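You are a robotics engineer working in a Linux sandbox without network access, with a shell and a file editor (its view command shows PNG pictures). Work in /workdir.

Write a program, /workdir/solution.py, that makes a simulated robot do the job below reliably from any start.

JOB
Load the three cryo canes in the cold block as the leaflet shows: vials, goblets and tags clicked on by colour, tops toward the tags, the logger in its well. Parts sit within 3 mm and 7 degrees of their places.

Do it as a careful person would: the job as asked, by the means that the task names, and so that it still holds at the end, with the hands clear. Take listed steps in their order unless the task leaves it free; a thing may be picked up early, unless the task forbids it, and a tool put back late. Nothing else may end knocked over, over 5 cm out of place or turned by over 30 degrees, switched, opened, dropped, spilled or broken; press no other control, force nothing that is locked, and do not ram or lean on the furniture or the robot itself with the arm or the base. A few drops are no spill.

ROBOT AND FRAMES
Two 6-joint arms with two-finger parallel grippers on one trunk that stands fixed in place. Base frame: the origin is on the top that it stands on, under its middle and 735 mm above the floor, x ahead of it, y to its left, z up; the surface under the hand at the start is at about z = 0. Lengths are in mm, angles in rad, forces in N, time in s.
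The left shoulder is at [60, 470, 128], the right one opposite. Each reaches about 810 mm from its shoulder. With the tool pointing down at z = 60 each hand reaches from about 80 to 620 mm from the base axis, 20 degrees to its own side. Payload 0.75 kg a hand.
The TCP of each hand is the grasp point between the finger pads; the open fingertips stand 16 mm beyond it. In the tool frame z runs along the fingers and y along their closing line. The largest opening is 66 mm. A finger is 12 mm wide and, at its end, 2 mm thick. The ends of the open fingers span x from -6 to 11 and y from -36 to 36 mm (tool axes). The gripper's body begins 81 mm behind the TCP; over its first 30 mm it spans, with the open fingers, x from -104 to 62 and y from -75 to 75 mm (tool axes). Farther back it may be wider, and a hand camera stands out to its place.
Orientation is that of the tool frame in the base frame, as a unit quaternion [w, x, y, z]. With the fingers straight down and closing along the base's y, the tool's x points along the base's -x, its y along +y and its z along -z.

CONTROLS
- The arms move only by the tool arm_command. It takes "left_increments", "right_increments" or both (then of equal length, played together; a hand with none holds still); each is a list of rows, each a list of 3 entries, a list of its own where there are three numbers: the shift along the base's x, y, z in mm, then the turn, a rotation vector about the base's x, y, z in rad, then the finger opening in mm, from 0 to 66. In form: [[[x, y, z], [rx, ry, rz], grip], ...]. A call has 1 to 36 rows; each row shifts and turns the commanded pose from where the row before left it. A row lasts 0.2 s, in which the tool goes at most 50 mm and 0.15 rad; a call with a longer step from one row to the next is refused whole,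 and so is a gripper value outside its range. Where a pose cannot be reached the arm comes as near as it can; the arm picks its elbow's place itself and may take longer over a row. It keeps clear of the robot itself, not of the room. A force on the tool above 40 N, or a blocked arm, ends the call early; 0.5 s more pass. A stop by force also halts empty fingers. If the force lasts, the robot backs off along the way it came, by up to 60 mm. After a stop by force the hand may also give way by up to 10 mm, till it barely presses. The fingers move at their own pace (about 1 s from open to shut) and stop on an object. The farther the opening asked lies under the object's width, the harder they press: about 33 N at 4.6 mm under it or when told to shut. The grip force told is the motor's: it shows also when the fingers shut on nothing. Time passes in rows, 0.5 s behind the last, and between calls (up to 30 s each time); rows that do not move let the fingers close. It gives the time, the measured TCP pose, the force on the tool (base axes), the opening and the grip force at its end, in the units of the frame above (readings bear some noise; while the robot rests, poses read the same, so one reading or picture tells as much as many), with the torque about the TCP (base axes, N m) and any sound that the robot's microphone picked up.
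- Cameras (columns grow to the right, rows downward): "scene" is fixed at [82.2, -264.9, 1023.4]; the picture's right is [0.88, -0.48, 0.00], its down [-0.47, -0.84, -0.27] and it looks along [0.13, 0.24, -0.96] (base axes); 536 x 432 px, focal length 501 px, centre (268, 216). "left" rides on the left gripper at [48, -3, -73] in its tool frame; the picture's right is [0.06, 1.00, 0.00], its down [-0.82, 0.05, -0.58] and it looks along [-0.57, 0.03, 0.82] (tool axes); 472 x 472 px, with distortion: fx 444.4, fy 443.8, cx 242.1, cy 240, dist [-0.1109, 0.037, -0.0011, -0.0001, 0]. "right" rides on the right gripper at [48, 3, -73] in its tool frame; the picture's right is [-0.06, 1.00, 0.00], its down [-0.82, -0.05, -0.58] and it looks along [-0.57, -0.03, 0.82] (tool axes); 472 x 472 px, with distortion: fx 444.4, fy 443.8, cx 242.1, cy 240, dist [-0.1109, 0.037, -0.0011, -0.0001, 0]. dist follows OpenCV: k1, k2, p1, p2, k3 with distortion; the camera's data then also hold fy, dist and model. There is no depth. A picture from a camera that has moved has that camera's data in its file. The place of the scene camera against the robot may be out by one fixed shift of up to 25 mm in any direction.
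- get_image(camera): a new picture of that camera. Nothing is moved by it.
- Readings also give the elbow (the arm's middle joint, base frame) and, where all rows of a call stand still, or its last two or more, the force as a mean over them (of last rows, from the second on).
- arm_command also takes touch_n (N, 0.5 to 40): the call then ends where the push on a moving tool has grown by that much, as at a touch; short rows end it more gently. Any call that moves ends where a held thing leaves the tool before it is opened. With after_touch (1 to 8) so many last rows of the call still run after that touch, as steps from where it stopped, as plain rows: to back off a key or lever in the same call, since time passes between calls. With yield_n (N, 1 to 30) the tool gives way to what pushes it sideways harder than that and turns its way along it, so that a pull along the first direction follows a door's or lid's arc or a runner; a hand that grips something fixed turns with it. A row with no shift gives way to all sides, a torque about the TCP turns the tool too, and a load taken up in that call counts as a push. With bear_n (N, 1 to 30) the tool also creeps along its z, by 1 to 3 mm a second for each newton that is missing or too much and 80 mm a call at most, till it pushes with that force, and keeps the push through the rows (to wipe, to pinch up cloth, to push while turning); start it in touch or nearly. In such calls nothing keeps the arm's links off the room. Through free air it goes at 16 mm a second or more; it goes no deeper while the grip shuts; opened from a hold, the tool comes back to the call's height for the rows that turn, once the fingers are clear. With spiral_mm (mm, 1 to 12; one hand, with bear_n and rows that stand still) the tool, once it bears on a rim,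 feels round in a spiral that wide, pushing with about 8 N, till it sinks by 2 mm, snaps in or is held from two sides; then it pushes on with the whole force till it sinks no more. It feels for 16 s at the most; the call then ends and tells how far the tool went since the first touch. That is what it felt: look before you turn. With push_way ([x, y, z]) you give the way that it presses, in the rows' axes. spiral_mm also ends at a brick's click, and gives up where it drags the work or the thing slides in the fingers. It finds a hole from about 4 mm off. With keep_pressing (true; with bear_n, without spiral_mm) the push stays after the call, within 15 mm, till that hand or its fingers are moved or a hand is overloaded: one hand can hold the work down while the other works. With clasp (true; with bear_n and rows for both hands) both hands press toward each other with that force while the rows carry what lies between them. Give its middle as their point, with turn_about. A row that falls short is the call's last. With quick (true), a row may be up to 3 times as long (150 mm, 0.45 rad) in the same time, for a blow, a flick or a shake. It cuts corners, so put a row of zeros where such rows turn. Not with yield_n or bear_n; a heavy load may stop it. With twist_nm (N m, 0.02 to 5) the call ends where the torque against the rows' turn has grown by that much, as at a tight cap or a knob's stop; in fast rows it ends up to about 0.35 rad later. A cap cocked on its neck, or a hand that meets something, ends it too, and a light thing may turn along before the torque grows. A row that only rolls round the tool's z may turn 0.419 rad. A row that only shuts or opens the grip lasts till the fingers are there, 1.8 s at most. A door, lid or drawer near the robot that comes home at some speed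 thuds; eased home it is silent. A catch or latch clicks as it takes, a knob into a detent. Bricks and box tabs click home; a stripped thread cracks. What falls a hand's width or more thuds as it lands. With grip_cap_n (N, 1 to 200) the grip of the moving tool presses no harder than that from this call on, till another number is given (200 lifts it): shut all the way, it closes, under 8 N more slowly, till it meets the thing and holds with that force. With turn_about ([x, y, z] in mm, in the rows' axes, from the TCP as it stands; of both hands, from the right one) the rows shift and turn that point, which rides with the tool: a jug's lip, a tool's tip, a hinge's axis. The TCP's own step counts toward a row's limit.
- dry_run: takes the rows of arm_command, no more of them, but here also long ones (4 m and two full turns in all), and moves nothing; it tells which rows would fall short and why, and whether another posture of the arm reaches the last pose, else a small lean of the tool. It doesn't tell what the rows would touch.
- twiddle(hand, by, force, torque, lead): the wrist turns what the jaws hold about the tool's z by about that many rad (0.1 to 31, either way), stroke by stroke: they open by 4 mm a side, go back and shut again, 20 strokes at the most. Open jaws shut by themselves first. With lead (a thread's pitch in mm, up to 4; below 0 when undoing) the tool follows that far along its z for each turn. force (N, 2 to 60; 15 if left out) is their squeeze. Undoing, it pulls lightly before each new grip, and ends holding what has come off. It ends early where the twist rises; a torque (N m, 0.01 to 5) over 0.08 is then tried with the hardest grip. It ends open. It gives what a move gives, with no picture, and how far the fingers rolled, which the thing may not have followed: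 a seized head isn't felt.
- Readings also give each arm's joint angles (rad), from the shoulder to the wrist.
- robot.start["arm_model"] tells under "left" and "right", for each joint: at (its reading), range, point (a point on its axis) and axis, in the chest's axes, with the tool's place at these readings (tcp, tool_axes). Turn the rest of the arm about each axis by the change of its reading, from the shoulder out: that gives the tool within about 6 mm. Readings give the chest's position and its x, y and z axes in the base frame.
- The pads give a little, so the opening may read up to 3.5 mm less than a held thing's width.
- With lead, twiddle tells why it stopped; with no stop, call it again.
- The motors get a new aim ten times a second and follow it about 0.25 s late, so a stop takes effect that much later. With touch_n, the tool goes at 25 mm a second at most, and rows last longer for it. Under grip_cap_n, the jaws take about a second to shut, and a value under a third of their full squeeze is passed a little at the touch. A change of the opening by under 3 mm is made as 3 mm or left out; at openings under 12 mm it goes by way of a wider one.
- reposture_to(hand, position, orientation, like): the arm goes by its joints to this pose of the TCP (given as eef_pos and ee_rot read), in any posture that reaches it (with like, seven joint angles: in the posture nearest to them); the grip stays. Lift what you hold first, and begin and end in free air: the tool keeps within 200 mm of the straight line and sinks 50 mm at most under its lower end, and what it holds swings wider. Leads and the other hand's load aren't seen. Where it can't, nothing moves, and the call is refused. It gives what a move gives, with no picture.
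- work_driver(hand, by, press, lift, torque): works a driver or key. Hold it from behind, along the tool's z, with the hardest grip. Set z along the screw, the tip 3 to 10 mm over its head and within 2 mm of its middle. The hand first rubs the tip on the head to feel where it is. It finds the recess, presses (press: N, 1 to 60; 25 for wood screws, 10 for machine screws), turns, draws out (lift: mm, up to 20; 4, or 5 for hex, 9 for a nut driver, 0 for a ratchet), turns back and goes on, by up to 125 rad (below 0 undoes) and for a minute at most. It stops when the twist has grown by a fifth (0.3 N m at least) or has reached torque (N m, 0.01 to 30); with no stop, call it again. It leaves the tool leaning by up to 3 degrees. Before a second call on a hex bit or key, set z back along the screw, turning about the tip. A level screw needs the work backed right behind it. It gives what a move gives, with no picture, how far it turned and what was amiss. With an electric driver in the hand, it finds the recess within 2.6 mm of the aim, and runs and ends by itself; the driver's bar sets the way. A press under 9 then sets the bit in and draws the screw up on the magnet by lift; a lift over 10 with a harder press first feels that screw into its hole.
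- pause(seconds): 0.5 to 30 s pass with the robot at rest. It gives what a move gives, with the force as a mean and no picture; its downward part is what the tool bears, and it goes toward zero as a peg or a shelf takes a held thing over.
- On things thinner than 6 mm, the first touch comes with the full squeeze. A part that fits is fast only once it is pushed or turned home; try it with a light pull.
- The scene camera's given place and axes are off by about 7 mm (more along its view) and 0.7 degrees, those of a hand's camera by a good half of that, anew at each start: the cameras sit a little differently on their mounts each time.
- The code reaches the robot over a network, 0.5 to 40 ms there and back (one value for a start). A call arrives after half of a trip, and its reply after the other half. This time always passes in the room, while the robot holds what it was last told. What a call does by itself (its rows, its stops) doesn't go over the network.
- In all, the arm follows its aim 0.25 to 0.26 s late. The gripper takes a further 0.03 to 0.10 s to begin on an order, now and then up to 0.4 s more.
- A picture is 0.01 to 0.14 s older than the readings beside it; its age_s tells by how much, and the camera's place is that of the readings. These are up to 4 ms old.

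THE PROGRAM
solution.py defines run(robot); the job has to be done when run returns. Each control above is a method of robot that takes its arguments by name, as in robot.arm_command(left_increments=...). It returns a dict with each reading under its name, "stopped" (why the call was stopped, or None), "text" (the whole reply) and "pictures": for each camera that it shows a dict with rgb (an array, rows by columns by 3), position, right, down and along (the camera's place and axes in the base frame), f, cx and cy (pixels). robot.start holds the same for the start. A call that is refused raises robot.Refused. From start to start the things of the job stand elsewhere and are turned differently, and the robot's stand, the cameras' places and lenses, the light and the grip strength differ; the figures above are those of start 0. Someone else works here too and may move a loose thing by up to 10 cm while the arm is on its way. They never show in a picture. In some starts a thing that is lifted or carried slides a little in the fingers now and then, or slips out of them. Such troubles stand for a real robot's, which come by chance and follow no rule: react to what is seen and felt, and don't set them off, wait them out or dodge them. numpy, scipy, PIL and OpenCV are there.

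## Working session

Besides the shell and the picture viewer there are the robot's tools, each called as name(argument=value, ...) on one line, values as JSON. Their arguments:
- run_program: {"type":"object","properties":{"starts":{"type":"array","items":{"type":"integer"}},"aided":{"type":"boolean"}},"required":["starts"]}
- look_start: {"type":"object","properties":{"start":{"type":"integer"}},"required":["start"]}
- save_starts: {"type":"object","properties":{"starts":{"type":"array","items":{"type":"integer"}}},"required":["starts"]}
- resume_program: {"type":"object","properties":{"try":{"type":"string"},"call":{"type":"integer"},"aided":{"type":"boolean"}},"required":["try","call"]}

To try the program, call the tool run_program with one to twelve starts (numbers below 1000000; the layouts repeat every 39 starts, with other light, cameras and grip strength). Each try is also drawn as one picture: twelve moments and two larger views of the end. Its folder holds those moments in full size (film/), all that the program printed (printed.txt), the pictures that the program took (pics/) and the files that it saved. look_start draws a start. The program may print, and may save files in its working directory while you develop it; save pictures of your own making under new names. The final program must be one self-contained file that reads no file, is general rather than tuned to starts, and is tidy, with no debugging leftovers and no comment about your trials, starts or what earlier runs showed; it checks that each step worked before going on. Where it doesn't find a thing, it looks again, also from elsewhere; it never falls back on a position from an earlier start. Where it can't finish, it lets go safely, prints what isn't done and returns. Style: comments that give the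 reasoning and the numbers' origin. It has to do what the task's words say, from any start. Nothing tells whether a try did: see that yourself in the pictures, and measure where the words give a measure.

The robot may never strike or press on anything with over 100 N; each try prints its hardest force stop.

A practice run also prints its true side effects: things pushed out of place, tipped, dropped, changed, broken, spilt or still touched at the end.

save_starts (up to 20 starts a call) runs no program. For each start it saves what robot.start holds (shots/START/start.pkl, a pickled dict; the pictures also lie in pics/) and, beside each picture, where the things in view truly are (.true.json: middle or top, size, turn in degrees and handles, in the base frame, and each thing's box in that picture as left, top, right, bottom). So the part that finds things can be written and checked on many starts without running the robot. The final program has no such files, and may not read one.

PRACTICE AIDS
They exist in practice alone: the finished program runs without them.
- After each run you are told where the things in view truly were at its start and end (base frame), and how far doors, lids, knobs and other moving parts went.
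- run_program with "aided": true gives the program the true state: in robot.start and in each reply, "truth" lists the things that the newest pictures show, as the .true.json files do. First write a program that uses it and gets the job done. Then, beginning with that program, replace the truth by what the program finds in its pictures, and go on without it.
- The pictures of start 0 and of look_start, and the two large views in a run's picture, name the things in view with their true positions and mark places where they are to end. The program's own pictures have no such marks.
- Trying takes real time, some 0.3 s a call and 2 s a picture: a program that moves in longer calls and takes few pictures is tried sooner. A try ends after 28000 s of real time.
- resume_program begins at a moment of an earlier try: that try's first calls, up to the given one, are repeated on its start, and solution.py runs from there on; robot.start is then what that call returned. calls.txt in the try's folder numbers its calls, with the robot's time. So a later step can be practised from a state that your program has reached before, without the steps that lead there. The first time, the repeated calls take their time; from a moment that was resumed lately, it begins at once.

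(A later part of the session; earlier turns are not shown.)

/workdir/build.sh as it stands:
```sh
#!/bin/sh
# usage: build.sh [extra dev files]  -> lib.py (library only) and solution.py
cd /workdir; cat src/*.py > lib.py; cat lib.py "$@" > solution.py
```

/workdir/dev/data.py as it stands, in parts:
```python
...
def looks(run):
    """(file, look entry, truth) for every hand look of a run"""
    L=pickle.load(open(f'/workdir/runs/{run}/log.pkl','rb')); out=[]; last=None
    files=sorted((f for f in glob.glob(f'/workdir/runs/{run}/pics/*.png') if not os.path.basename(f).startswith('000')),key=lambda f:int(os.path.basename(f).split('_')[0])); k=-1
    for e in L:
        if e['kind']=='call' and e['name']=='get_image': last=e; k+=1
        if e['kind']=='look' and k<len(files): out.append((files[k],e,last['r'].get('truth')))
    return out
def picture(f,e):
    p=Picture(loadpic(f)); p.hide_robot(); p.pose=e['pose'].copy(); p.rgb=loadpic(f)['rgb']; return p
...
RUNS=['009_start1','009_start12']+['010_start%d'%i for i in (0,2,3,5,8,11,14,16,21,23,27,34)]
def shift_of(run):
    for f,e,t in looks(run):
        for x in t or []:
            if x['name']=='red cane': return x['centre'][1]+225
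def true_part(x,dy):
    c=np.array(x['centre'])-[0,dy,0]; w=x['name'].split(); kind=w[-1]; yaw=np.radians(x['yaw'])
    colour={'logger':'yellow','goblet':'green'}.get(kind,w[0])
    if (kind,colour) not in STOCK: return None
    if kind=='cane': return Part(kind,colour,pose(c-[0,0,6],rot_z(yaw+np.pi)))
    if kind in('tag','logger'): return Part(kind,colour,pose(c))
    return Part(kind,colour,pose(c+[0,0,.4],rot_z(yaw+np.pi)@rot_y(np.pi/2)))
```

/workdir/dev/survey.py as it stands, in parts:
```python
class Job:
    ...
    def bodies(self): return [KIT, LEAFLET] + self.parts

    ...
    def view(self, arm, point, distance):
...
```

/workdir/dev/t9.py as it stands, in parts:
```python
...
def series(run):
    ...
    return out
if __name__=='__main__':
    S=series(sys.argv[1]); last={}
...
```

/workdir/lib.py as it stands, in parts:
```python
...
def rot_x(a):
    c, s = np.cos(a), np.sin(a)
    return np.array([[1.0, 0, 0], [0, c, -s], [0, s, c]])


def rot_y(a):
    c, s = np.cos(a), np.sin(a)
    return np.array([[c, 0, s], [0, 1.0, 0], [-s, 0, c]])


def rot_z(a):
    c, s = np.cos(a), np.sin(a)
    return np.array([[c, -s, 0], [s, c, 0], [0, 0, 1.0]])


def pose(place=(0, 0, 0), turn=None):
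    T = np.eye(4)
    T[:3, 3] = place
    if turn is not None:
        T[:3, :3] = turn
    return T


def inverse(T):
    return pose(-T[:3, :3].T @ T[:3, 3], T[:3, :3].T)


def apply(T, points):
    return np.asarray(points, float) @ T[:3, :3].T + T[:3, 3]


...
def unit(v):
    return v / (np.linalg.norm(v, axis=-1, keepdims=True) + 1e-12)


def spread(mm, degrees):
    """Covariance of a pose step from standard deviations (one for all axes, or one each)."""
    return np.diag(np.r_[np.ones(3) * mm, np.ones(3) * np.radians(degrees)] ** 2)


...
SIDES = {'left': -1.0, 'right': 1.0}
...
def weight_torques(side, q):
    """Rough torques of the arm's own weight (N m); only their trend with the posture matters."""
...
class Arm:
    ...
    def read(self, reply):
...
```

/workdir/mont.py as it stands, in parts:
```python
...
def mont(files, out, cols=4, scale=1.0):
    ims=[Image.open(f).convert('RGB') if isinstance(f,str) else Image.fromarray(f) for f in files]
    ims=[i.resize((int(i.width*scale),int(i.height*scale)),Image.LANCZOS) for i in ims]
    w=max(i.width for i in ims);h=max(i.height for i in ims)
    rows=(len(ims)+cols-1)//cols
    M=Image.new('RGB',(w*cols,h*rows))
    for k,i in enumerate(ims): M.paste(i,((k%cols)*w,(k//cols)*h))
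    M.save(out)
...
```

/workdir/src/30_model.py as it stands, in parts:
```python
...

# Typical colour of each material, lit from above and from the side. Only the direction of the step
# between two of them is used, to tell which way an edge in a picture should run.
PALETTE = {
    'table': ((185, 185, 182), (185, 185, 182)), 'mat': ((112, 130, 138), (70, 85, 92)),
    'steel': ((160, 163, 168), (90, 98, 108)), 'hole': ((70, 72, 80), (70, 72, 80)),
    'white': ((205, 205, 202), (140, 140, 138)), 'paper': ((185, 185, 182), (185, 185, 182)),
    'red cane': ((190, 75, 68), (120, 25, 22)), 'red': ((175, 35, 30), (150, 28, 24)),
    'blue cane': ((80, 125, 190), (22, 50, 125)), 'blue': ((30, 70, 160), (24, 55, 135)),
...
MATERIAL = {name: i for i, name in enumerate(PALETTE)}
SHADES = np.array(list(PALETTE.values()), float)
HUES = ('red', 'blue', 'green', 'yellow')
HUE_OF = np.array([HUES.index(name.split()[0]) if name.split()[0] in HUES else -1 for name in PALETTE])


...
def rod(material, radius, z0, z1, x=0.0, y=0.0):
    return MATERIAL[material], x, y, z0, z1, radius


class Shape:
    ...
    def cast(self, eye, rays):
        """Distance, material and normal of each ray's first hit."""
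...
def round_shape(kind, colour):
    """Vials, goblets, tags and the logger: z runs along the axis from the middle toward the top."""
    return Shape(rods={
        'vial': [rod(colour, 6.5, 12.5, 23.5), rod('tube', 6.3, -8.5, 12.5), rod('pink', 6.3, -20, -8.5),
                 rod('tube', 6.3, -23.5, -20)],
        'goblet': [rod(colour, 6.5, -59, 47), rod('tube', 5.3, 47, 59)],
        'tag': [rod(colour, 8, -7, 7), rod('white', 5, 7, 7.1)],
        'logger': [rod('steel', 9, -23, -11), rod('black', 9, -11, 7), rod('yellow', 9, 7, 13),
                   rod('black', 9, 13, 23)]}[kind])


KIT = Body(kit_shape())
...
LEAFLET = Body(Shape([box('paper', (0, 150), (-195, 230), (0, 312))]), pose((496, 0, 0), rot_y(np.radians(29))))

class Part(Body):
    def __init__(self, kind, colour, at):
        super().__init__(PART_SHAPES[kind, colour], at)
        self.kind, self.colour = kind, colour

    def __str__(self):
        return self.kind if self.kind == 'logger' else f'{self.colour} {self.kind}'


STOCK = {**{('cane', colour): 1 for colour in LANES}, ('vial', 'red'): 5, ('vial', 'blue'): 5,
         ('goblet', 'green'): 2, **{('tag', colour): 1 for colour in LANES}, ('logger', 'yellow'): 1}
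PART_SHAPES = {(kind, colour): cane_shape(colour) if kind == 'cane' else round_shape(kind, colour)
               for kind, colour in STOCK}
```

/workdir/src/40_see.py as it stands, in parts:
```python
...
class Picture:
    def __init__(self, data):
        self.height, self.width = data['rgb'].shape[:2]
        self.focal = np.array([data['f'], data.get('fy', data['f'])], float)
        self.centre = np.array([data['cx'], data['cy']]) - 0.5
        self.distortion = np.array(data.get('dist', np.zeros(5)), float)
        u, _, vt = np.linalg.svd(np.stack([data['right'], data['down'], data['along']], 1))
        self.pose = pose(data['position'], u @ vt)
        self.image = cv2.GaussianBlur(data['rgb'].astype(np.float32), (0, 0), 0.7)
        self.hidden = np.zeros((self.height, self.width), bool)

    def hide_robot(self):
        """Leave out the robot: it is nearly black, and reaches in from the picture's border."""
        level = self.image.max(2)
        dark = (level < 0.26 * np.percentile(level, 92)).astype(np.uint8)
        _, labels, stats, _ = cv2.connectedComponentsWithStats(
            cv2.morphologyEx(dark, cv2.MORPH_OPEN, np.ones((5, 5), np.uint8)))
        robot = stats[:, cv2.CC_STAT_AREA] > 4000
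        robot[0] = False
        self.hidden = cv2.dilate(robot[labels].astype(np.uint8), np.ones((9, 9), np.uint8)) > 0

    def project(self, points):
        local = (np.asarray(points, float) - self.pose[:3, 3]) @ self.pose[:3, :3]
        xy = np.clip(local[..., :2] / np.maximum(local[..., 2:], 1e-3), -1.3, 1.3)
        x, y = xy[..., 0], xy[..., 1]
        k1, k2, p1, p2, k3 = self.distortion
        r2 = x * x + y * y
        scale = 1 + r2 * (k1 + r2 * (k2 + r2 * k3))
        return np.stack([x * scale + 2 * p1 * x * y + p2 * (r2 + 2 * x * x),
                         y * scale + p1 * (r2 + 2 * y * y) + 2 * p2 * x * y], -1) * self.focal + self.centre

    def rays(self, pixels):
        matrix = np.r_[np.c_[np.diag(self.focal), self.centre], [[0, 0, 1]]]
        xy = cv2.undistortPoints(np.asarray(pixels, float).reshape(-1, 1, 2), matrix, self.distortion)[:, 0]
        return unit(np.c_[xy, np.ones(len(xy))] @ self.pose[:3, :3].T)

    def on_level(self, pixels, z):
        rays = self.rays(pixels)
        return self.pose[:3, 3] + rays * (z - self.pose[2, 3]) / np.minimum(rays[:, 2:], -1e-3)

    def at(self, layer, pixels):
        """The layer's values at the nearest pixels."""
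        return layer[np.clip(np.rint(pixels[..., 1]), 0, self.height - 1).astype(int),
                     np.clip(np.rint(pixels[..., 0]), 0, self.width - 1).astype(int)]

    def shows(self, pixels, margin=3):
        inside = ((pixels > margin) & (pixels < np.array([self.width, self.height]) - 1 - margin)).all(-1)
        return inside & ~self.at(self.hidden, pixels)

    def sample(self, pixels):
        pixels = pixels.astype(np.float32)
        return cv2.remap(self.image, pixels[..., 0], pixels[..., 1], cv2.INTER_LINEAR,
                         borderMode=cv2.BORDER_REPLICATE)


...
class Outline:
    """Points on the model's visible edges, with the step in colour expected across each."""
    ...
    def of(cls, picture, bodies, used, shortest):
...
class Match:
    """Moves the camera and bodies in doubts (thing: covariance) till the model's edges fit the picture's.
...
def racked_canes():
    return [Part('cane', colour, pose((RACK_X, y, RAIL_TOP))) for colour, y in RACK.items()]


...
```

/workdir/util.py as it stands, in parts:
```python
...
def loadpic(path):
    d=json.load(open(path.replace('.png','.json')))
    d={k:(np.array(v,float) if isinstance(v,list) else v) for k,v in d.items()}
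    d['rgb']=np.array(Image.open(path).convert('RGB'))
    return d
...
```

View /workdir/v/a.png

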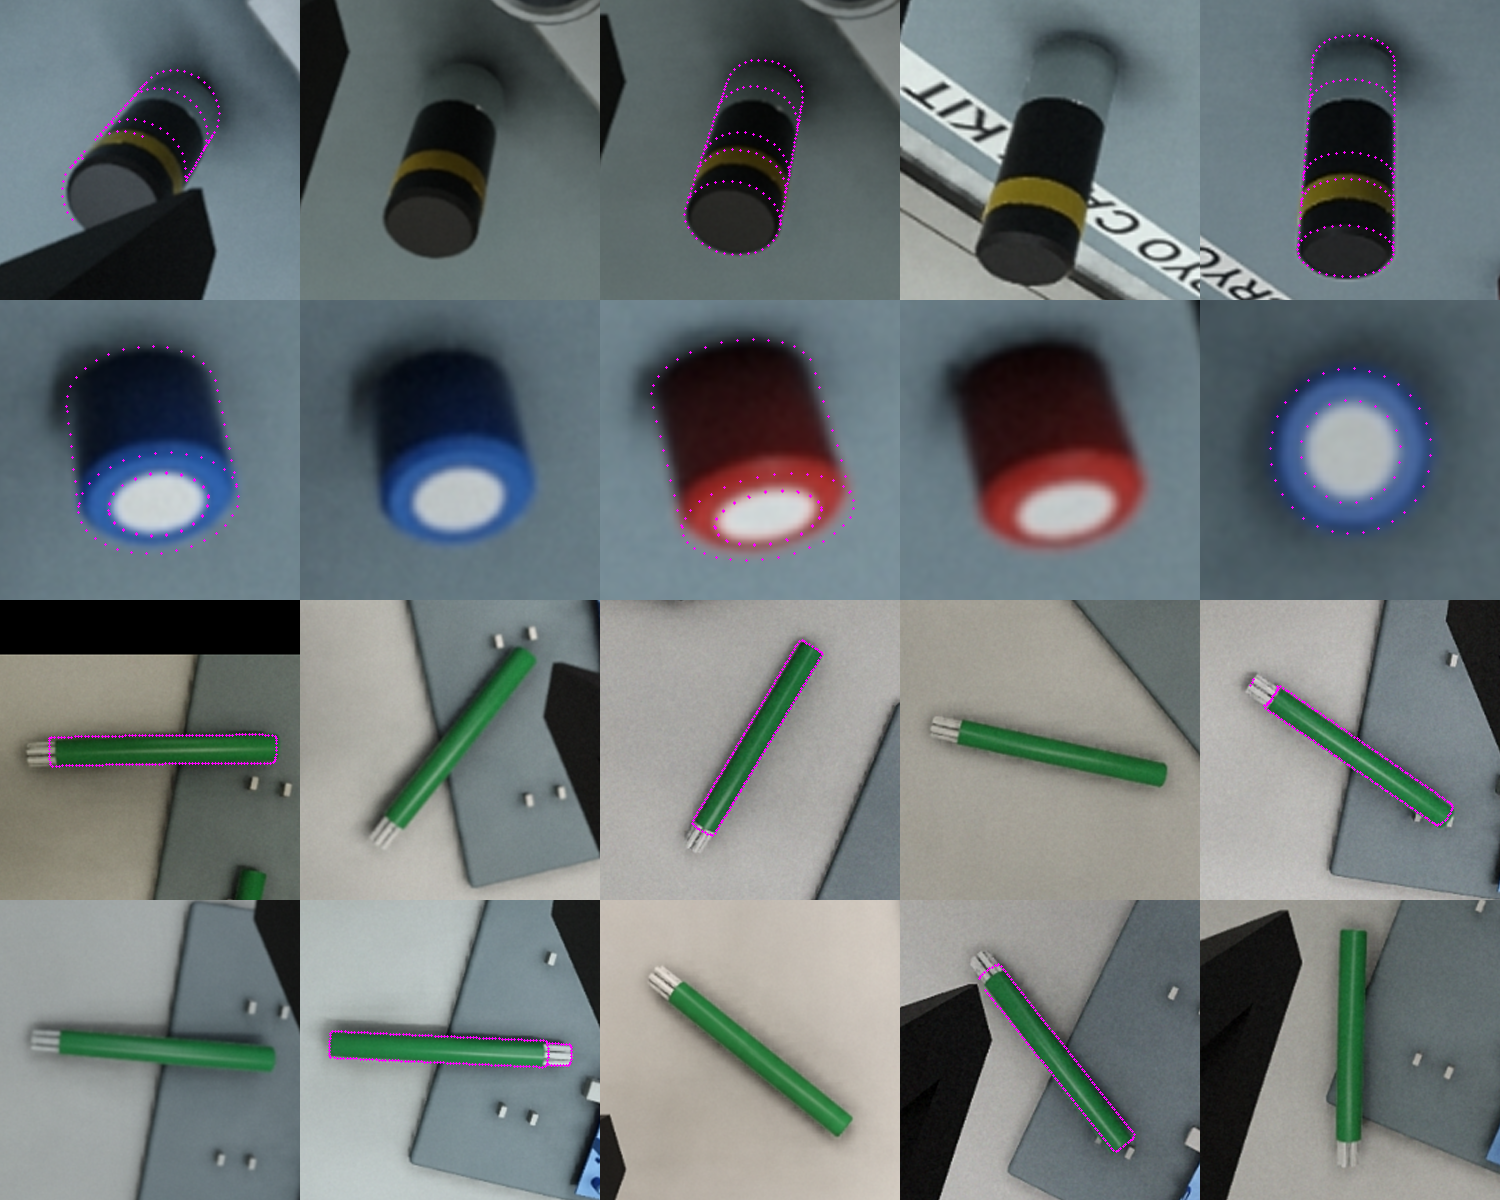

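```bash
cd /workdir && export OMP_NUM_THREADS=1 OPENBLAS_NUM_THREADS=1 && cat > dev/t12.py <<'EOF'
from data import *
from t9 import series
rows=[]
for ri,run in enumerate(RUNS):
    last={}
    for n,name,cs,q,t in series(run):
        if name in last:
            c0,q0=last[name]; tq=weight_torques(SIDES[name],q)
            for j in range(6): rows.append((ri*2+(name=='left'),j,len(cs),1000*(cs[-1]-c0)[j],1000*(q-q0)[j],1000*(cs[-1]-q)[j],1000*(cs[-1]-q0)[j],tq[j],1000*np.abs(q-q0).max(),1000*(cs[-1]-(cs[-2] if len(cs)>1 else c0))[j]))
        last[name]=(cs[-1],q)
R=np.array(rows)
for j in range(6):
    A=R[R[:,1]==j]; res=np.zeros(len(A)); exc=np.zeros(len(A)); dbs=[]
    for a in set(A[:,0]):
        s=A[:,0]==a; m=s&(np.abs(A[:,4])>3)&(np.abs(A[:,3])>3)&(np.abs(A[:,9])<40)&(np.sign(A[:,3])==np.sign(A[:,4]))
        w=np.sign(A[:,3]); X=np.c_[np.ones(len(A)),A[:,7]*(j in(1,2)),w]
        if m.sum()<5: res[s]=np.nan; continue
        pri=np.array([0,{1:-2.2,2:-1.7}.get(j,0),0]); b=pri+np.linalg.solve(X[m].T@X[m]+np.diag([.01,3,.01]),X[m].T@(A[m,5]-X[m]@pri)); dbs.append(b[2])
        res[s]=((A[:,5]-X@b)*w)[s]; exc[s]=((A[:,6]-X@b)*w)[s]
    print('joint',j+1,'deadband',np.percentile(dbs,[5,50,95]))
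    for lo,hi in ((0,1.5),(1.5,3),(3,4.5),(4.5,6),(6,8),(8,11),(11,16),(16,30),(30,80),(80,300),(300,3000)):
        s=(exc>=lo)&(exc<hi)&(np.abs(A[:,3])>.5)&np.isfinite(res)
        if s.sum()>3: print('  asked',lo,hi,'n',s.sum(),'stuck %.2f'%(np.abs(A[s,4])<.7).mean(),'short by',np.percentile(res[s],[5,25,50,75,95]),'rms %.1f'%np.sqrt((res[s]**2).mean()))
    s=(np.abs(A[:,3])<.3)&(A[:,2]==1); print('  unasked: rms %.1f'%np.sqrt((A[s,4]**2).mean()),'share>2: %.2f'%(np.abs(A[s,4])>2).mean())
EOF
python dev/t12.py
```

```text
joint 1 deadband [1.5 2.8 3.6]
  asked 0 1.5 n 24 stuck 0.50 short by [-4.1 -0.7  0.3  0.9  1.3] rms 2.2
  asked 1.5 3 n 40 stuck 0.28 short by [-3.2 -1.   0.7  2.1  2.8] rms 2.3
  asked 3 4.5 n 33 stuck 0.12 short by [-4.1 -0.7  0.3  1.2  3.8] rms 2.5
  asked 4.5 6 n 33 stuck 0.24 short by [-2.8 -0.5  0.2  2.7  5.1] rms 2.8
  asked 6 8 n 9 stuck 0.11 short by [-0.5  0.2  1.8  3.7  5.8] rms 3.3
  asked 8 11 n 5 stuck 0.20 short by [-1.6  0.4  0.8  4.   7.9] rms 4.5
  asked 11 16 n 4 stuck 0.00 short by [-0.7  1.1  2.8  3.9  4.2] rms 3.1
  asked 30 80 n 5 stuck 0.00 short by [-5.  -1.2  0.6  0.7  1.4] rms 2.8
  asked 80 300 n 51 stuck 0.00 short by [-8.  -3.  -0.4  2.5  6.7] rms 4.5
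  asked 300 3000 n 79 stuck 0.00 short by [-5.6 -1.8  0.3  2.3  5.2] rms 3.5
  unasked: rms 0.9 share>2: 0.06
joint 2 deadband [ 9.3 11.1 13.6]
  asked 0 1.5 n 10 stuck 0.30 short by [-3.7 -2.  -1.6  0.3  2.7] rms 2.4
  asked 1.5 3 n 52 stuck 0.27 short by [-3.9 -1.8  0.2  1.7  3.3] rms 2.4
  asked 3 4.5 n 68 stuck 0.18 short by [-2.2 -0.4  0.8  2.5  3.9] rms 2.2
  asked 4.5 6 n 80 stuck 0.10 short by [-2.3  0.2  1.9  3.3  5. ] rms 2.8
  asked 6 8 n 80 stuck 0.05 short by [-1.6 -0.   1.1  3.1  5.5] rms 2.8
  asked 8 11 n 80 stuck 0.00 short by [-3.5 -1.3  0.6  2.7  6.1] rms 3.0
  asked 11 16 n 64 stuck 0.00 short by [-3.4 -1.3  0.3  1.2  3.9] rms 2.8
  asked 16 30 n 33 stuck 0.00 short by [-3.4 -1.6 -0.5  1.9  5.2] rms 3.3
  asked 30 80 n 133 stuck 0.00 short by [-3.9 -1.3  0.8  1.8  4.5] rms 2.6
  asked 80 300 n 159 stuck 0.00 short by [-5.1 -2.3  0.1  2.1  5.3] rms 3.4
  asked 300 3000 n 90 stuck 0.00 short by [-7.9 -2.6 -0.2  2.4  8.2] rms 4.8
  unasked: rms 1.9 share>2: 0.24
joint 3 deadband [4.9 7.2 8.7]
  asked 1.5 3 n 8 stuck 0.25 short by [-5.6 -3.1 -1.8  1.1  1.3] rms 3.2
  asked 3 4.5 n 17 stuck 0.06 short by [-4.  -2.9 -1.5  0.6  2.5] rms 2.6
  asked 4.5 6 n 19 stuck 0.11 short by [-3.8 -1.7 -0.5  3.3  6.1] rms 3.4
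  asked 6 8 n 36 stuck 0.00 short by [-5.  -3.2 -0.8  1.6  4. ] rms 3.1
  asked 8 11 n 51 stuck 0.00 short by [-4.7 -1.6 -0.2  0.8  3.9] rms 2.5
  asked 11 16 n 44 stuck 0.00 short by [-3.9 -1.   0.9  3.1  5.2] rms 3.2
  asked 16 30 n 29 stuck 0.00 short by [-6.4 -2.   1.2  3.   6.4] rms 6.6
  asked 30 80 n 17 stuck 0.00 short by [-9.1 -3.7  1.1  3.6 13.5] rms 8.2
  asked 80 300 n 259 stuck 0.00 short by [-7.2 -1.9  0.6  3.   6.5] rms 4.1
  asked 300 3000 n 110 stuck 0.00 short by [-8.1 -0.9  2.   5.8 12.1] rms 6.8
  unasked: rms 1.5 share>2: 0.14
joint 4 deadband [0.5 1.8 2.7]
  asked 0 1.5 n 14 stuck 0.29 short by [-3.2 -1.2 -0.4  0.8  3.6] rms 2.1
  asked 1.5 3 n 50 stuck 0.26 short by [-2.8 -1.4  0.3  1.8  3. ] rms 2.2
  asked 3 4.5 n 105 stuck 0.23 short by [-2.8 -0.6  0.5  3.2  4.3] rms 2.6
  asked 4.5 6 n 150 stuck 0.16 short by [-2.4 -0.9  0.6  3.2  5.4] rms 2.7
  asked 6 8 n 135 stuck 0.07 short by [-3.6 -1.   0.4  2.3  6.2] rms 3.0
  asked 8 11 n 102 stuck 0.00 short by [-2.7 -0.6  1.   2.6  5.5] rms 2.8
  asked 11 16 n 36 stuck 0.00 short by [-3.2 -1.8 -0.1  2.4  4.7] rms 2.5
  asked 16 30 n 25 stuck 0.00 short by [-2.7 -0.2  0.3  1.6  2.7] rms 1.7
  asked 30 80 n 23 stuck 0.00 short by [-2.6  0.2  1.4  1.9  3.5] rms 2.0
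  unasked: rms 2.1 share>2: 0.21
joint 5 deadband [1.8 3.3 4.9]
  asked 1.5 3 n 5 stuck 0.00 short by [-5.9 -4.7 -0.6  0.5  0.6] rms 3.5
  asked 3 4.5 n 16 stuck 0.19 short by [-5.4 -0.9  1.1  2.6  4.2] rms 3.1
  asked 4.5 6 n 31 stuck 0.23 short by [-4.6 -1.5  1.4  4.3  5.7] rms 3.6
  asked 6 8 n 39 stuck 0.10 short by [-4.8 -2.4  1.2  3.3  6.9] rms 4.0
  asked 8 11 n 35 stuck 0.00 short by [-7.8 -2.2  0.3  2.8  6.7] rms 4.3
  asked 11 16 n 42 stuck 0.00 short by [-5.7 -2.5 -0.5  1.9  6.9] rms 4.1
  asked 16 30 n 125 stuck 0.00 short by [-6.5 -1.3  0.6  3.1  5.7] rms 3.9
  asked 30 80 n 61 stuck 0.00 short by [-9.2 -3.5 -0.8  3.2  7.7] rms 5.7
  asked 80 300 n 250 stuck 0.00 short by [-5.4 -1.9  0.6  2.5  6.5] rms 3.7
  asked 300 3000 n 57 stuck 0.00 short by [-3.9  0.1  3.3  5.1 10.7] rms 5.4
  unasked: rms 2.4 share>2: 0.29
joint 6 deadband [-0.6  1.8  3. ]
  asked 0 1.5 n 33 stuck 0.48 short by [-5.3 -0.9  0.9  1.5  3.7] rms 2.7
  asked 1.5 3 n 51 stuck 0.43 short by [-3.9 -0.8  1.5  2.7  3.6] rms 2.6
  asked 3 4.5 n 108 stuck 0.32 short by [-3.8 -1.1  1.5  3.7  5.1] rms 3.3
  asked 4.5 6 n 100 stuck 0.30 short by [-5.4 -1.3  0.7  4.9  5.7] rms 3.8
  asked 6 8 n 141 stuck 0.15 short by [-5.4 -0.9  1.4  4.6  7. ] rms 3.9
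  asked 8 11 n 112 stuck 0.12 short by [-2.9 -0.7  2.4  5.8  8.6] rms 4.7
  asked 11 16 n 69 stuck 0.03 short by [-4.9 -1.2  1.   4.1 10.1] rms 4.9
  asked 16 30 n 40 stuck 0.00 short by [-5.9 -1.3  2.4  5.   8. ] rms 4.8
  asked 30 80 n 21 stuck 0.00 short by [-8.7 -2.3  0.3  2.7  5.4] rms 4.2
  asked 80 300 n 21 stuck 0.00 short by [-6.2 -1.2  0.4  2.8  4.8] rms 3.6
  asked 300 3000 n 94 stuck 0.00 short by [-3.6 -0.1  2.1  4.7  8.4] rms 4.5
  unasked: rms 3.2 share>2: 0.46
```

```bash
cd /workdir && export OMP_NUM_THREADS=1 OPENBLAS_NUM_THREADS=1 && python - <<'EOF'
s=open('src/30_model.py').read()
s=s.replace("""# Typical colour of each material, lit from above and from the side. Only the direction of the step
# between two of them is used, to tell which way an edge in a picture should run.""","""# Typical colour of each material, lit from above and from the side, as seen in white light. The
# step between two of them tells which way an edge in a picture should run.""")
s=s.replace("'mat': ((112, 130, 138), (70, 85, 92))","'mat': ((106, 118, 123), (70, 80, 85))").replace("'steel': ((160, 163, 168), (90, 98, 108))","'steel': ((155, 160, 165), (90, 98, 106))")
s=s.replace("""HUES = ('red', 'blue', 'green', 'yellow')
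HUE_OF = np.array([HUES.index(name.split()[0]) if name.split()[0] in HUES else -1 for name in PALETTE])
""","""HUES = RED, BLUE, GREEN, YELLOW, PINK, BLACK, GREY = range(7)
HUE = dict(zip(('red', 'blue', 'green', 'yellow', 'pink', 'black'), HUES))
HUE_OF = np.array([HUE.get(name.split()[0], GREY) for name in PALETTE])
# How well the hue seen (column) bears out the one expected (row): glare pales red to pink, and deep
# shade turns any colour black.
AGREE = np.eye(len(HUES))
AGREE[RED, PINK], AGREE[PINK, RED], AGREE[:PINK, BLACK] = 0.6, 0.3, 0.4
""")
s=s.replace("""        'tag': [rod(colour, 8, -7, 7), rod('white', 5, 7, 7.1)],
        'logger': [rod('steel', 9, -23, -11), rod('black', 9, -11, 7), rod('yellow', 9, 7, 13),
                   rod('black', 9, 13, 23)]}[kind])""","""        'tag': [rod(colour, 7.9, -7, 5.8), rod(colour, 6.9, 5.8, 7), rod('white', 4.6, 7, 7.1)],
        'logger': [rod('steel', 9, -23, -6), rod('black', 9, -6, 11.7), rod('yellow', 9, 11.7, 17.3),
                   rod('black', 9, 17.3, 22.7)]}[kind])""")
a=s.index("class Part(Body):"); b=s.index("STOCK =")
s=s[:a]+'''class Part(Body):
    def __init__(self, kind, colour, at):
        super().__init__(PART_SHAPES[kind, colour], at)
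        self.kind, self.colour = kind, colour
        self.grain = np.inf  # mm per pixel of the picture that last placed it
        self.seat = None  # the seat that it was seen to be in

    def __str__(self):
        return self.kind if self.kind == 'logger' else f'{self.colour} {self.kind}'

    @property
    def radius(self):
        return self.shape.bounds[1, 1]

    @property
    def long_axis(self):
        return 0 if self.kind == 'cane' else 2

    @property
    def stands(self):
        return abs(self.pose[2, self.long_axis]) > 0.7

    def laid(self, middle, heading, slope=0.0):
        """Its pose when lying with its top toward that heading."""
        return pose(middle, rot_z(heading) @ rot_y((0 if self.kind == 'cane' else np.pi / 2) - slope))

    def heading(self):
        return np.arctan2(self.pose[1, self.long_axis], self.pose[0, self.long_axis])


'''+s[b:]
s=s.replace("('logger', 'yellow')","('logger', 'black')")
open('src/30_model.py','w').write(s)

s=open('src/40_see.py').read()
a=s.index("    def hide_robot"); b=s.index("    def project")
s=s[:a]+'''    def hide_robot(self):
        """Leave out the robot: it is nearly black, and reaches in from the picture's border."""
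        level = self.image.max(2)
        dark = (level < 0.26 * np.percentile(level, 92)).astype(np.uint8)
        _, labels, stats, _ = cv2.connectedComponentsWithStats(
            cv2.morphologyEx(dark, cv2.MORPH_OPEN, np.ones((5, 5), np.uint8)))
        robot = np.isin(np.arange(len(stats)), np.r_[labels[[0, -1]].ravel(), labels[:, [0, -1]].ravel()])
        robot &= stats[:, cv2.CC_STAT_AREA] > 1500
        robot[0] = False
        self.hidden = cv2.dilate(robot[labels].astype(np.uint8), np.ones((9, 9), np.uint8)) > 0

    def grid(self, step):
        return np.stack(np.meshgrid(np.arange(0, self.width, step), np.arange(0, self.height, step)), -1)

    def sort_hues(self, bodies):
        """Give each pixel one of HUES, after taking out the light's colour as the bare bench shows it."""
        logs = np.log(self.image + 8)
        pixels = self.grid(12).reshape(-1, 2)
        depth, material, _, _ = cast(self.pose[:3, 3], self.rays(pixels), bodies)
        bare = self.shows(pixels) & (depth < 1200) & np.isin(material, [MATERIAL[m] for m in ('table', 'mat', 'steel')])
        if bare.sum() > 20:
            logs -= np.median(self.at(logs, pixels[bare]) - np.log(SHADES[material[bare], 0] + 8), axis=0)
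        # Chroma is counted from midway between the mat's and the table's, which lie 0.11 apart.
        redness, blueness = logs[..., 0] - logs[..., 1] + 0.05, logs[..., 2] - logs[..., 1] - 0.01
        strength, angle = np.hypot(redness, blueness), np.degrees(np.arctan2(blueness, redness))
        level = np.exp(logs.max(2))
        coloured = strength > 0.12 + 8 / level
        reddish = coloured & (np.abs(angle) < 35)
        self.hues = np.select([reddish & (strength > 0.53), reddish, coloured & (angle > 90) & (angle < 165),
                               coloured & (np.abs(angle + 80) < 30), coloured & (angle < -110), level < 68],
                              [RED, PINK, BLUE, YELLOW, GREEN, BLACK], GREY)

    def grain(self, point):
        """Millimetres per pixel at that point."""
        return np.linalg.norm(point - self.pose[:3, 3]) / self.focal[0]

'''+s[b:]
s=s.replace("        self.hidden = np.zeros((self.height, self.width), bool)\n","        self.hidden = np.zeros((self.height, self.width), bool)\n        self.hues = None\n")
open('src/40_see.py','w').write(s)
s=open('dev/data.py').read().replace("'logger':'yellow'","'logger':'black'"); open('dev/data.py','w').write(s)
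EOF
cat > src/50_find.py <<'EOF'


# ---------------------------------------------------------------- finding the parts

WORK_AREA = np.array([[20, -620], [640, 620]])  # the mat and as far round it as a part may get


def ground(points, bodies):
    """Height of what lies under each point."""
    eye = np.r_[points[:, :2].mean(0), 1e5]
    rays = unit(np.c_[points[:, :2], np.zeros(len(points))] - eye)
    return eye[2] + cast(eye, rays, bodies)[0] * rays[:, 2]


def resting(part, bodies):
    """The part's pose when it is let down on the bodies where it is."""
    middle, (low, high) = part.pose[:3, 3], part.shape.bounds[:, part.long_axis]
    if part.stands:
        disc = middle + 0.6 * part.radius * np.array([[1, 0, 0], [-1, 0, 0], [0, 1, 0], [0, -1, 0], [0, 0, 0]])
        return pose(np.r_[middle[:2], np.median(ground(disc, bodies)) + high],
                    rot_x(0 if part.pose[2, 2] > 0 else np.pi))
    along, aside = np.linspace(low + 2, high - 2, 2 * int(high / 2.5)), np.array([-0.5, 0, 0.5]) * part.radius
    points = np.stack(np.broadcast_arrays(along[:, None], aside, 0), -1) @ rot_z(part.heading()).T + middle
    belly = 0 if part.kind == 'cane' else np.sqrt(part.radius ** 2 - aside ** 2)
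    heights = (ground(points.reshape(-1, 3), bodies).reshape(-1, 3) + belly).max(1)
    # It lies on the two points, one each side of its middle, that hold the middle highest.
    back, front = along < 0, along >= 0
    slopes = (heights[front] - heights[back, None]) / (along[front] - along[back, None])
    middles = heights[front] - slopes * along[front]
    best = np.unravel_index((middles - 1e-3 * np.abs(slopes)).argmax(), middles.shape)
    return part.laid(np.r_[middle[:2], middles[best]], part.heading(), np.clip(slopes[best], -0.35, 0.35))


class Patch:
    """The hues seen round a place, against those that the other bodies would show there."""

    def __init__(self, picture, others, middle, radius):
        self.eye, grain = picture.pose[:3, 3], picture.grain(middle)
        self.step = max(1.0, radius / 45)
        offsets = np.arange(-radius, radius, self.step)
        flat = np.stack(np.meshgrid(offsets, offsets), -1).reshape(-1, 2)
        across = unit(np.cross(middle - self.eye, picture.pose[:3, 0]))
        points = middle + flat @ [across, unit(np.cross(across, middle - self.eye))]
        pixels = picture.project(points)
        self.rays = unit(points - self.eye)
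        self.shown = picture.shows(pixels) & (self.rays @ picture.pose[:3, 2] > 0.6) & (grain < 3)
        self.seen = picture.at(picture.hues, pixels)
        self.depth, material, _, _ = cast(self.eye, self.rays, others)
        self.without = AGREE[HUE_OF[material], self.seen]

    def weigh(self, part):
        """The mm2 that the part explains, and the shares of its colours that agree and that are in view."""
        depth, material, _ = part.shape.cast(apply(inverse(part.pose), self.eye), self.rays @ part.pose[:3, :3])
        hues = HUE_OF[material]
        own = (depth < self.depth) & self.shown
        agree = AGREE[hues, self.seen]
        coloured = np.isfinite(depth) & (hues != GREY)
        shares = [agree[own & (hues == hue)].mean() for hue in HUES[:-1] if np.sum(own & (hues == hue)) > 12]
        in_view = np.sum(own & coloured) / max(coloured.sum(), 1) if shares else 0.0
        return (agree - self.without)[own].sum() * self.step ** 2, np.mean(shares) if shares else 0.0, in_view


def weigh(picture, bodies, part):
    reach = np.abs(part.shape.bounds).max() + 6
    return Patch(picture, [b for b in bodies if b is not part], part.pose[:3, 3], reach).weigh(part)


def fit(picture, bodies, part, mm=2.5, degrees=5.0):
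    """Fit a part that is at rest to the picture's edges; returns the share of its edges found."""
    others = [b for b in bodies if b is not part]
    for share in (1.0, 0.5):
        part.pose = resting(part, others)
        yaw = degrees * share * 25 / max(25, np.abs(part.shape.bounds).max())
        doubt = spread((mm * share, mm * share, 0.8), (yaw / 3, yaw / 3, yaw))
        match = Match(picture, others + [part], [part], {part: doubt})
    if not part.stands:
        part.pose = part.laid(part.pose[:3, 3], part.heading(), np.arcsin(part.pose[2, part.long_axis]))
    if part.kind == 'goblet':
        turn_to_straws(picture, part)
    part.grain = picture.grain(part.pose[:3, 3])
    return match.score


def straws_show(picture, at):
    """How much brighter than both its flanks the place is where a goblet's straws would be."""
    axis, toward = at[:3, 2], unit(picture.pose[:3, 3] - apply(at, [0, 0, 53]))
    aside = unit(np.cross(axis, toward))
    line = apply(at, [[0, 0, z] for z in (50, 52, 54, 56)]) + 4 * np.cross(aside, axis)
    pixels = picture.project(line[:, None] + np.array([-7.5, -6.5, -3.5, -0.5, 0.5, 3.5, 6.5, 7.5])[:, None] * aside)
    if not picture.shows(pixels).all():
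        return None
    levels = np.log(picture.sample(pixels).min(2) + 8).mean(0)
    return levels[2:6].mean() - max(levels[:2].mean(), levels[6:].mean())


def turn_to_straws(picture, goblet):
    """A goblet's green tube looks the same from both ends, so see at which one the straws are."""
    turned = goblet.pose @ pose((0, 0, -12), rot_y(np.pi) @ rot_z(np.pi))
    here, there = (straws_show(picture, at) for at in (goblet.pose, turned))
    weight = picture.grain(turned[:3, 3]) ** -2
    goblet.straws += weight * sum(sign * np.clip(seen - 0.015, -0.05, 0.15)
                                  for sign, seen in ((1, here), (-1, there)) if seen is not None)
    if goblet.straws < 0:
        goblet.pose, goblet.straws = turned, -goblet.straws


def stray_blobs(picture, bodies, coarsest):
    """Patches of colour that no known body accounts for: hue, pixels and the height under them."""
    step = 1 if picture.grain(np.r_[picture.pose[:2, 3], 0]) > 1 else 2
    pixels = picture.grid(step)
    hues = np.where(picture.shows(pixels), picture.at(picture.hues, pixels), GREY)
    asked, eye = hues != GREY, picture.pose[:3, 3]
    if not asked.any():
        return []
    rays = picture.rays(pixels[asked])
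    depth, material, _, _ = cast(eye, rays, bodies)
    points, expected, grain = np.zeros((*hues.shape, 3)), np.full(hues.shape, GREY), np.zeros(hues.shape)
    points[asked], expected[asked], grain[asked] = eye + rays * depth[:, None], HUE_OF[material], depth / picture.focal[0]
    inside = ((points[..., :2] > WORK_AREA[0]) & (points[..., :2] < WORK_AREA[1])).all(2) & (grain < coarsest)
    inside[asked] &= material != MATERIAL['paper']
    blobs, brush = [], np.ones((5, 5), np.uint8)
    for colour in ('red', 'blue', 'green', 'black'):
        mask = (hues == HUE[colour]) | (hues == YELLOW) & (colour == 'black')
        known = mask & (expected != GREY if colour == 'black' else expected == HUE[colour])
        mask &= inside & (cv2.dilate(known.astype(np.uint8), brush) == 0)
        count, labels = cv2.connectedComponents(mask.astype(np.uint8))
        areas = np.bincount(labels.ravel(), (step * grain.ravel()) ** 2)
        blobs += [(areas[k], colour, pixels[labels == k], np.median(points[labels == k, 2]))
                  for k in range(1, count) if 45 < areas[k] < (1300 if colour == 'black' else 7000)]
    return [blob[1:] for blob in sorted(blobs, key=lambda blob: -blob[0])]


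def guesses(picture, bodies, colour, pixels, floor):
    """Parts at rest that might make this blob."""
    points = picture.on_level(pixels, floor + 7)
    middle = points.mean(0)
    long = np.r_[np.linalg.eigh(np.cov(points[:, :2].T))[1][:, 1], 0]
    ends = np.percentile((points - middle) @ long, [0.5, 99.5])
    # Each guess is a kind, a turn, and a point of its axis that lies behind a given point of the blob.
    options, compass = [], np.radians(np.arange(0, 360, 15))
    if ends[1] - ends[0] > 45:
        for way, (kind, reach) in itertools.product((1, -1), (('goblet', (-59, 47)), ('cane', (-145, 145)))):
            options += [(kind, np.arctan2(*way * long[1::-1]), at, middle + end * long)
                        for at, end in zip(reach[::way], ends)]
    if ends[1] - ends[0] < 70:
        # Two caps that touch make one long blob, so its ends are tried as well as its middle.
        for spot in [middle] + ([middle + (end - 6 * np.sign(end)) * long for end in ends] * int(np.ptp(ends) > 21)):
            options += [(kind, heading, at, spot) for heading in compass
                        for kind, at in (('vial', 18), ('tag', 0), ('logger', 8))]
            options += [('tag', rot_x(0), 0, spot), ('tag', rot_x(np.pi), 0, spot), ('logger', rot_x(0), 9, spot)]
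    for kind, turn, at, spot in options:
        if (kind, colour) in STOCK:
            part = Part(kind, colour, np.eye(4))
            part.pose = part.laid(spot, turn) if np.isscalar(turn) else pose(spot, turn)
            for _ in range(2):
                anchor = part.pose[:3, 3] + at * part.pose[:3, part.long_axis]
                part.pose[:3, 3] += picture.on_level(picture.project(spot), anchor[2])[0] - anchor
                part.pose = resting(part, bodies)
            yield part


def find_parts(picture, bodies, coarsest):
    """The parts that the picture shows and that are not yet among the bodies."""
    found = []
    for colour, pixels, floor in stray_blobs(picture, bodies, coarsest):
        known, patches, ranked = bodies + found, {}, []
        middle = picture.on_level(pixels, floor + 7).mean(0)
        for part in guesses(picture, known, colour, pixels, floor):
            reach = {'cane': 260, 'goblet': 110}.get(part.kind, 52)
            if reach not in patches:
                patches[reach] = Patch(picture, known, middle, reach)
            ranked.append((patches[reach].weigh(part)[0], part))
        tried, best = set(), None
        for gain, part in sorted(ranked, key=lambda r: -r[0]):
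            stance = part.kind, part.stands, round(part.pose[2, 2]), part.kind == 'cane' and part.heading() > 0
            if stance not in tried and len(tried) < 3 and gain > 25:
                tried.add(stance)
                edges = fit(picture, known, part, 3.0, 8.0)
                gain, agree, in_view = weigh(picture, known, part)
                merit = gain * edges
                if gain > 45 and agree > 0.55 and edges > 0.4 and in_view > (0.25 if part.kind == 'cane' else 0.6):
                    best = max(best or (0, None), (merit, part), key=lambda b: b[0])
        if best:
            found.append(best[1])
    return found
EOF
sed -i "s/        self.seat = None  # the seat that it was seen to be in/&\n        self.straws = 0.0  # for a goblet, the evidence so far that its straws are at its top/" src/30_model.py
./build.sh; cat > dev/t13.py <<'EOF'
from data import *
import time
def all_truth(run):
    dy=shift_of(run); T=[]
    for f,e,t in looks(run):
        for q in (true_part(x,dy) for x in t):
            if q and not any(o.kind==q.kind and np.linalg.norm(o.pose[:3,3]-q.pose[:3,3])<4 for o in T): T.append(q)
    return T
def scene_of(run):
    dy=shift_of(run); f=f'/workdir/runs/{run}/pics/003_scene.png'; p=Picture(loadpic(f)); p.rgb=loadpic(f)['rgb']; p.hide_robot(); p.pose=pose((0,-dy,0))@p.pose
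    B=[KIT,LEAFLET]+racked_canes(); m=Match(p,B,[KIT]+B[2:],{p:spread(12,.7)}); return p,m.score
def report(p,found,T,lim):
    out=[]; used=set()
    for q in found:
        c=[(np.linalg.norm((o.pose-q.pose)[:2,3]),i) for i,o in enumerate(T) if (o.kind,o.colour)==(q.kind,q.colour)]
        d,i=min(c) if c else (999,-1)
        if d>15: out.append(f'FALSE {q} {q.pose[:3,3].round()} st{q.stands}'); continue
        used.add(i); o=T[i]; a=0 if o.stands else (np.degrees(q.heading()-o.heading())+90)%180-90
        E.append((q.kind,d,abs(a),abs(q.pose[2,3]-o.pose[2,3])))
        if d>4 or abs(a)>7 or q.stands!=o.stands or abs(q.pose[2,3]-o.pose[2,3])>3 or (q.stands and q.pose[2,2]<0): out.append(f'off {q} {o.pose[:3,3].round()} d{d:.1f} a{a:.0f} z{q.pose[2,3]:.0f} up{q.pose[2,2]:.0f}')
    for i,o in enumerate(T):
        if i not in used and o.kind!='cane' and p.grain(o.pose[:3,3])<lim*.95 and weigh(p,[KIT,LEAFLET]+T,o)[2]>.85: out.append(f'MISS {o} {o.pose[:3,3].round()} {np.round(weigh(p,[KIT,LEAFLET]+T,o),2)}')
    return out
E=[]
def draw(p,found,s=2):
    im=cv2.resize(p.rgb,None,fx=s,fy=s,interpolation=cv2.INTER_CUBIC)
    for q in found:
        o=Outline.of(p,[KIT,q],[q],0)
        if o:
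            for v in (p.project(o.points)+.5)*s: cv2.circle(im,(int(v[0]),int(v[1])),0,(255,0,255),-1)
    return im
COL=np.array([(255,0,0),(0,0,255),(0,200,0),(255,255,0),(255,150,200),(0,0,0),(150,150,150)],np.uint8)
if __name__=='__main__':
  for run in RUNS[int(sys.argv[2]):int(sys.argv[3])]:
    T=all_truth(run); B=[KIT,LEAFLET]+racked_canes()
    if sys.argv[1]=='scene':
        p,sc=scene_of(run); t=time.time(); p.sort_hues(B); F=find_parts(p,B,3); print(run,len(T),round(sc,2),len(F),round(time.time()-t,1),report(p,F,T,3))
    else:
        for k,(f,e,_) in enumerate(looks(run)):
            if e['score']<.6: continue
            p=picture(f,e); t=time.time(); p.sort_hues(B); F=find_parts(p,B,1.0); r=report(p,F,T,1.0)
            if r: print(run,k,len(F),round(time.time()-t,1),r)
  for k in ('vial','goblet','tag','logger'):
    a=np.array([e[1:] for e in E if e[0]==k])
    if len(a): print(k,len(a),np.percentile(a,[50,95],axis=0).ravel())
EOF
cd dev; (python t13.py scene 0 7 > /tmp/a.txt 2>&1 &  python t13.py scene 7 14 > /tmp/b.txt 2>&1; wait); cat /tmp/a.txt /tmp/b.txt
```

```text
009_start1 16 0.92 16 4.5 ['FALSE logger [26.  3. 23.] stTrue', 'FALSE green tag [465. 131.  15.] stTrue', 'FALSE blue tag [426. 157.  15.] stTrue']
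009_start12 16 0.91 16 9.7 ['off green goblet [ 424. -343.   14.] d12.0 a-0 z14 up0', 'FALSE green tag [394. 196.  15.] stTrue', 'FALSE blue tag [366. 164.  15.] stTrue', 'FALSE red tag [370.  91.  15.] stTrue']
010_start0 16 0.88 13 4.0 ['FALSE green tag [469. 166.  15.] stTrue', 'FALSE blue vial [434. 264.  14.] stFalse', 'off red vial [425. 297.  14.] d6.1 a-9 z23 up0', 'MISS logger [ 419. -130.   31.] [-203.8     0.22    1.  ]', 'MISS blue vial [456. 241.  14.] [163.     0.76   1.  ]']
010_start2 16 0.88 13 4.6 ['FALSE green tag [448. 133.  16.] stFalse', 'FALSE blue tag [178. 335.  16.] stFalse', 'FALSE blue tag [366. 166.  15.] stTrue', 'MISS logger [ 410. -112.   31.] [-155.      0.43    1.  ]', 'MISS red vial [247. 397.  14.] [117.     0.66   1.  ]', 'MISS blue vial [196. 344.  14.] [147.     0.69   1.  ]']
010_start3 19 0.88 10 9.9 ['off green goblet [ 257. -315.   14.] d4.7 a-0 z14 up0', 'off red tag [396. 101.  15.] d1.3 a0 z15 up-1', 'MISS blue vial [398. 235.  14.] [30.    0.25  0.94]']
010_start5 16 0.9 16 5.0 ['FALSE blue tag [367. 166.  15.] stTrue', 'FALSE green tag [387.  56.  15.] stTrue', 'FALSE red tag [369.  94.  15.] stTrue']
010_start8 16 0.89 16 11.2 ['FALSE logger [247. 512.   9.] stFalse', 'FALSE green tag [461. 187.  15.] stTrue', 'FALSE blue tag [367. 164.  15.] stTrue', 'FALSE red tag [367. 114.  15.] stTrue', 'MISS red vial [438. 387.  14.] [127.     0.75   1.  ]']
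vial 60 [1.03 0.68 0.03 1.58 3.45 0.36]
goblet 14 [1.55 0.32 0.02 7.28 1.13 0.5 ]
tag 3 [0.54 0.   0.19 1.19 0.   0.26]
logger 5 [0.6  0.   0.25 1.45 0.   0.28]
010_start11 16 0.88 12 6.9 ['FALSE green tag [413. 104.  15.] stTrue', 'FALSE blue tag [402. 193.  16.] stFalse', 'FALSE blue tag [366. 167.  15.] stTrue', 'FALSE red tag [354.  82.  15.] stTrue', 'MISS red vial [314. 235.  14.] [62.4   0.58  0.99]', 'MISS red vial [356. 315.  14.] [41.4   0.53  1.  ]', 'MISS blue vial [272. 235.  14.] [61.    0.63  0.99]', 'MISS blue vial [314. 315.  14.] [71.    0.66  0.98]', 'MISS blue vial [420. 201.  14.] [139.     0.65   1.  ]']
010_start14 16 0.78 9 6.4 ['FALSE green goblet [ 380. -301.   19.] stFalse', 'FALSE green tag [433. 187.  15.] stTrue', 'FALSE blue tag [363. 168.  16.] stFalse', 'FALSE red tag [360.  92.  15.] stTrue', 'MISS logger [ 464. -133.   31.] [183.    0.7   1. ]', 'MISS red vial [272. 315.  14.] [82.2   0.69  0.99]', 'MISS red vial [377. 381.  14.] [125.4    0.77   1.  ]', 'MISS blue vial [182. 296.  14.] [108.     0.76   1.  ]', 'MISS blue vial [315. 361.  14.] [121.    0.8   1. ]', 'MISS blue vial [356. 235.  14.] [49.    0.64  0.98]', 'MISS blue vial [464. 224.  14.] [74.   0.7  1. ]', 'MISS green goblet [ 397. -315.   14.] [736.51   0.78   0.86]']
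010_start16 16 0.92 15 6.3 ['FALSE logger [507. 478.   9.] stFalse', 'FALSE green tag [428. 102.  15.] stTrue']
010_start21 16 0.84 12 4.2 ['off green goblet [ 409. -364.   14.] d13.0 a0 z15 up0', 'FALSE logger [ 28. -59.  23.] stTrue', 'MISS logger [ 414. -115.   31.] [-239.      0.33    1.  ]', 'MISS red vial [272. 405.  13.] [19.6   0.48  1.  ]']
010_start23 16 0.9 16 8.6 ['off green goblet [ 471. -350.   14.] d14.0 a0 z14 up-0', 'FALSE blue tag [426. 174.  15.] stTrue', 'FALSE green tag [457. 107.  16.] stFalse', 'FALSE red tag [425.  93.  15.] stTrue']
010_start27 16 0.9 16 6.0 ['off green goblet [ 218. -345.   14.] d12.6 a0 z14 up0', 'FALSE green tag [444. 178.  15.] stTrue', 'FALSE blue tag [354. 146.  15.] stTrue', 'FALSE green tag [ 401. -332.   16.] stFalse', 'FALSE green tag [ 386. -325.   16.] stFalse', 'FALSE green tag [ 427. -335.   16.] stFalse', 'MISS logger [ 387. -119.   31.] [-182.      0.49    1.  ]', 'MISS green goblet [ 425. -337.   14.] [708.55   0.53   1.  ]']
010_start34 16 0.93 16 6.3 ['FALSE green tag [459.  90.  15.] stTrue', 'FALSE blue tag [423. 115.  15.] stTrue', 'FALSE red tag [365.  51.  15.] stTrue']
vial 58 [0.76 0.56 0.03 1.91 2.33 0.12]
goblet 12 [ 2.54  0.28  0.04 13.47  2.08  0.86]
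logger 4 [0.33 0.   0.24 1.23 0.   0.29]
```

```bash
cd /workdir/dev && export OMP_NUM_THREADS=1 OPENBLAS_NUM_THREADS=1 && cat > t14.py <<'EOF'
from t13 import *
ims=[]
for run in sys.argv[1:]:
    B=[KIT,LEAFLET]+racked_canes(); p,sc=scene_of(run); p.sort_hues(B); F=find_parts(p,B,3)
    u=p.project([[330,20,10]])[0].astype(int); sl=np.s_[max(0,2*u[1]-290):2*u[1]+290,max(0,2*u[0]-400):2*u[0]+400]
    h=COL[p.hues]; h[p.hidden]=(90,60,0)
    ims+=[draw(p,F)[sl],cv2.resize(h,None,fx=2,fy=2,interpolation=0)[sl]]
mont(ims,'/workdir/v/a.png',2)
EOF
python t14.py 010_start14 010_start11 010_start0
```

```text
(no output)
```

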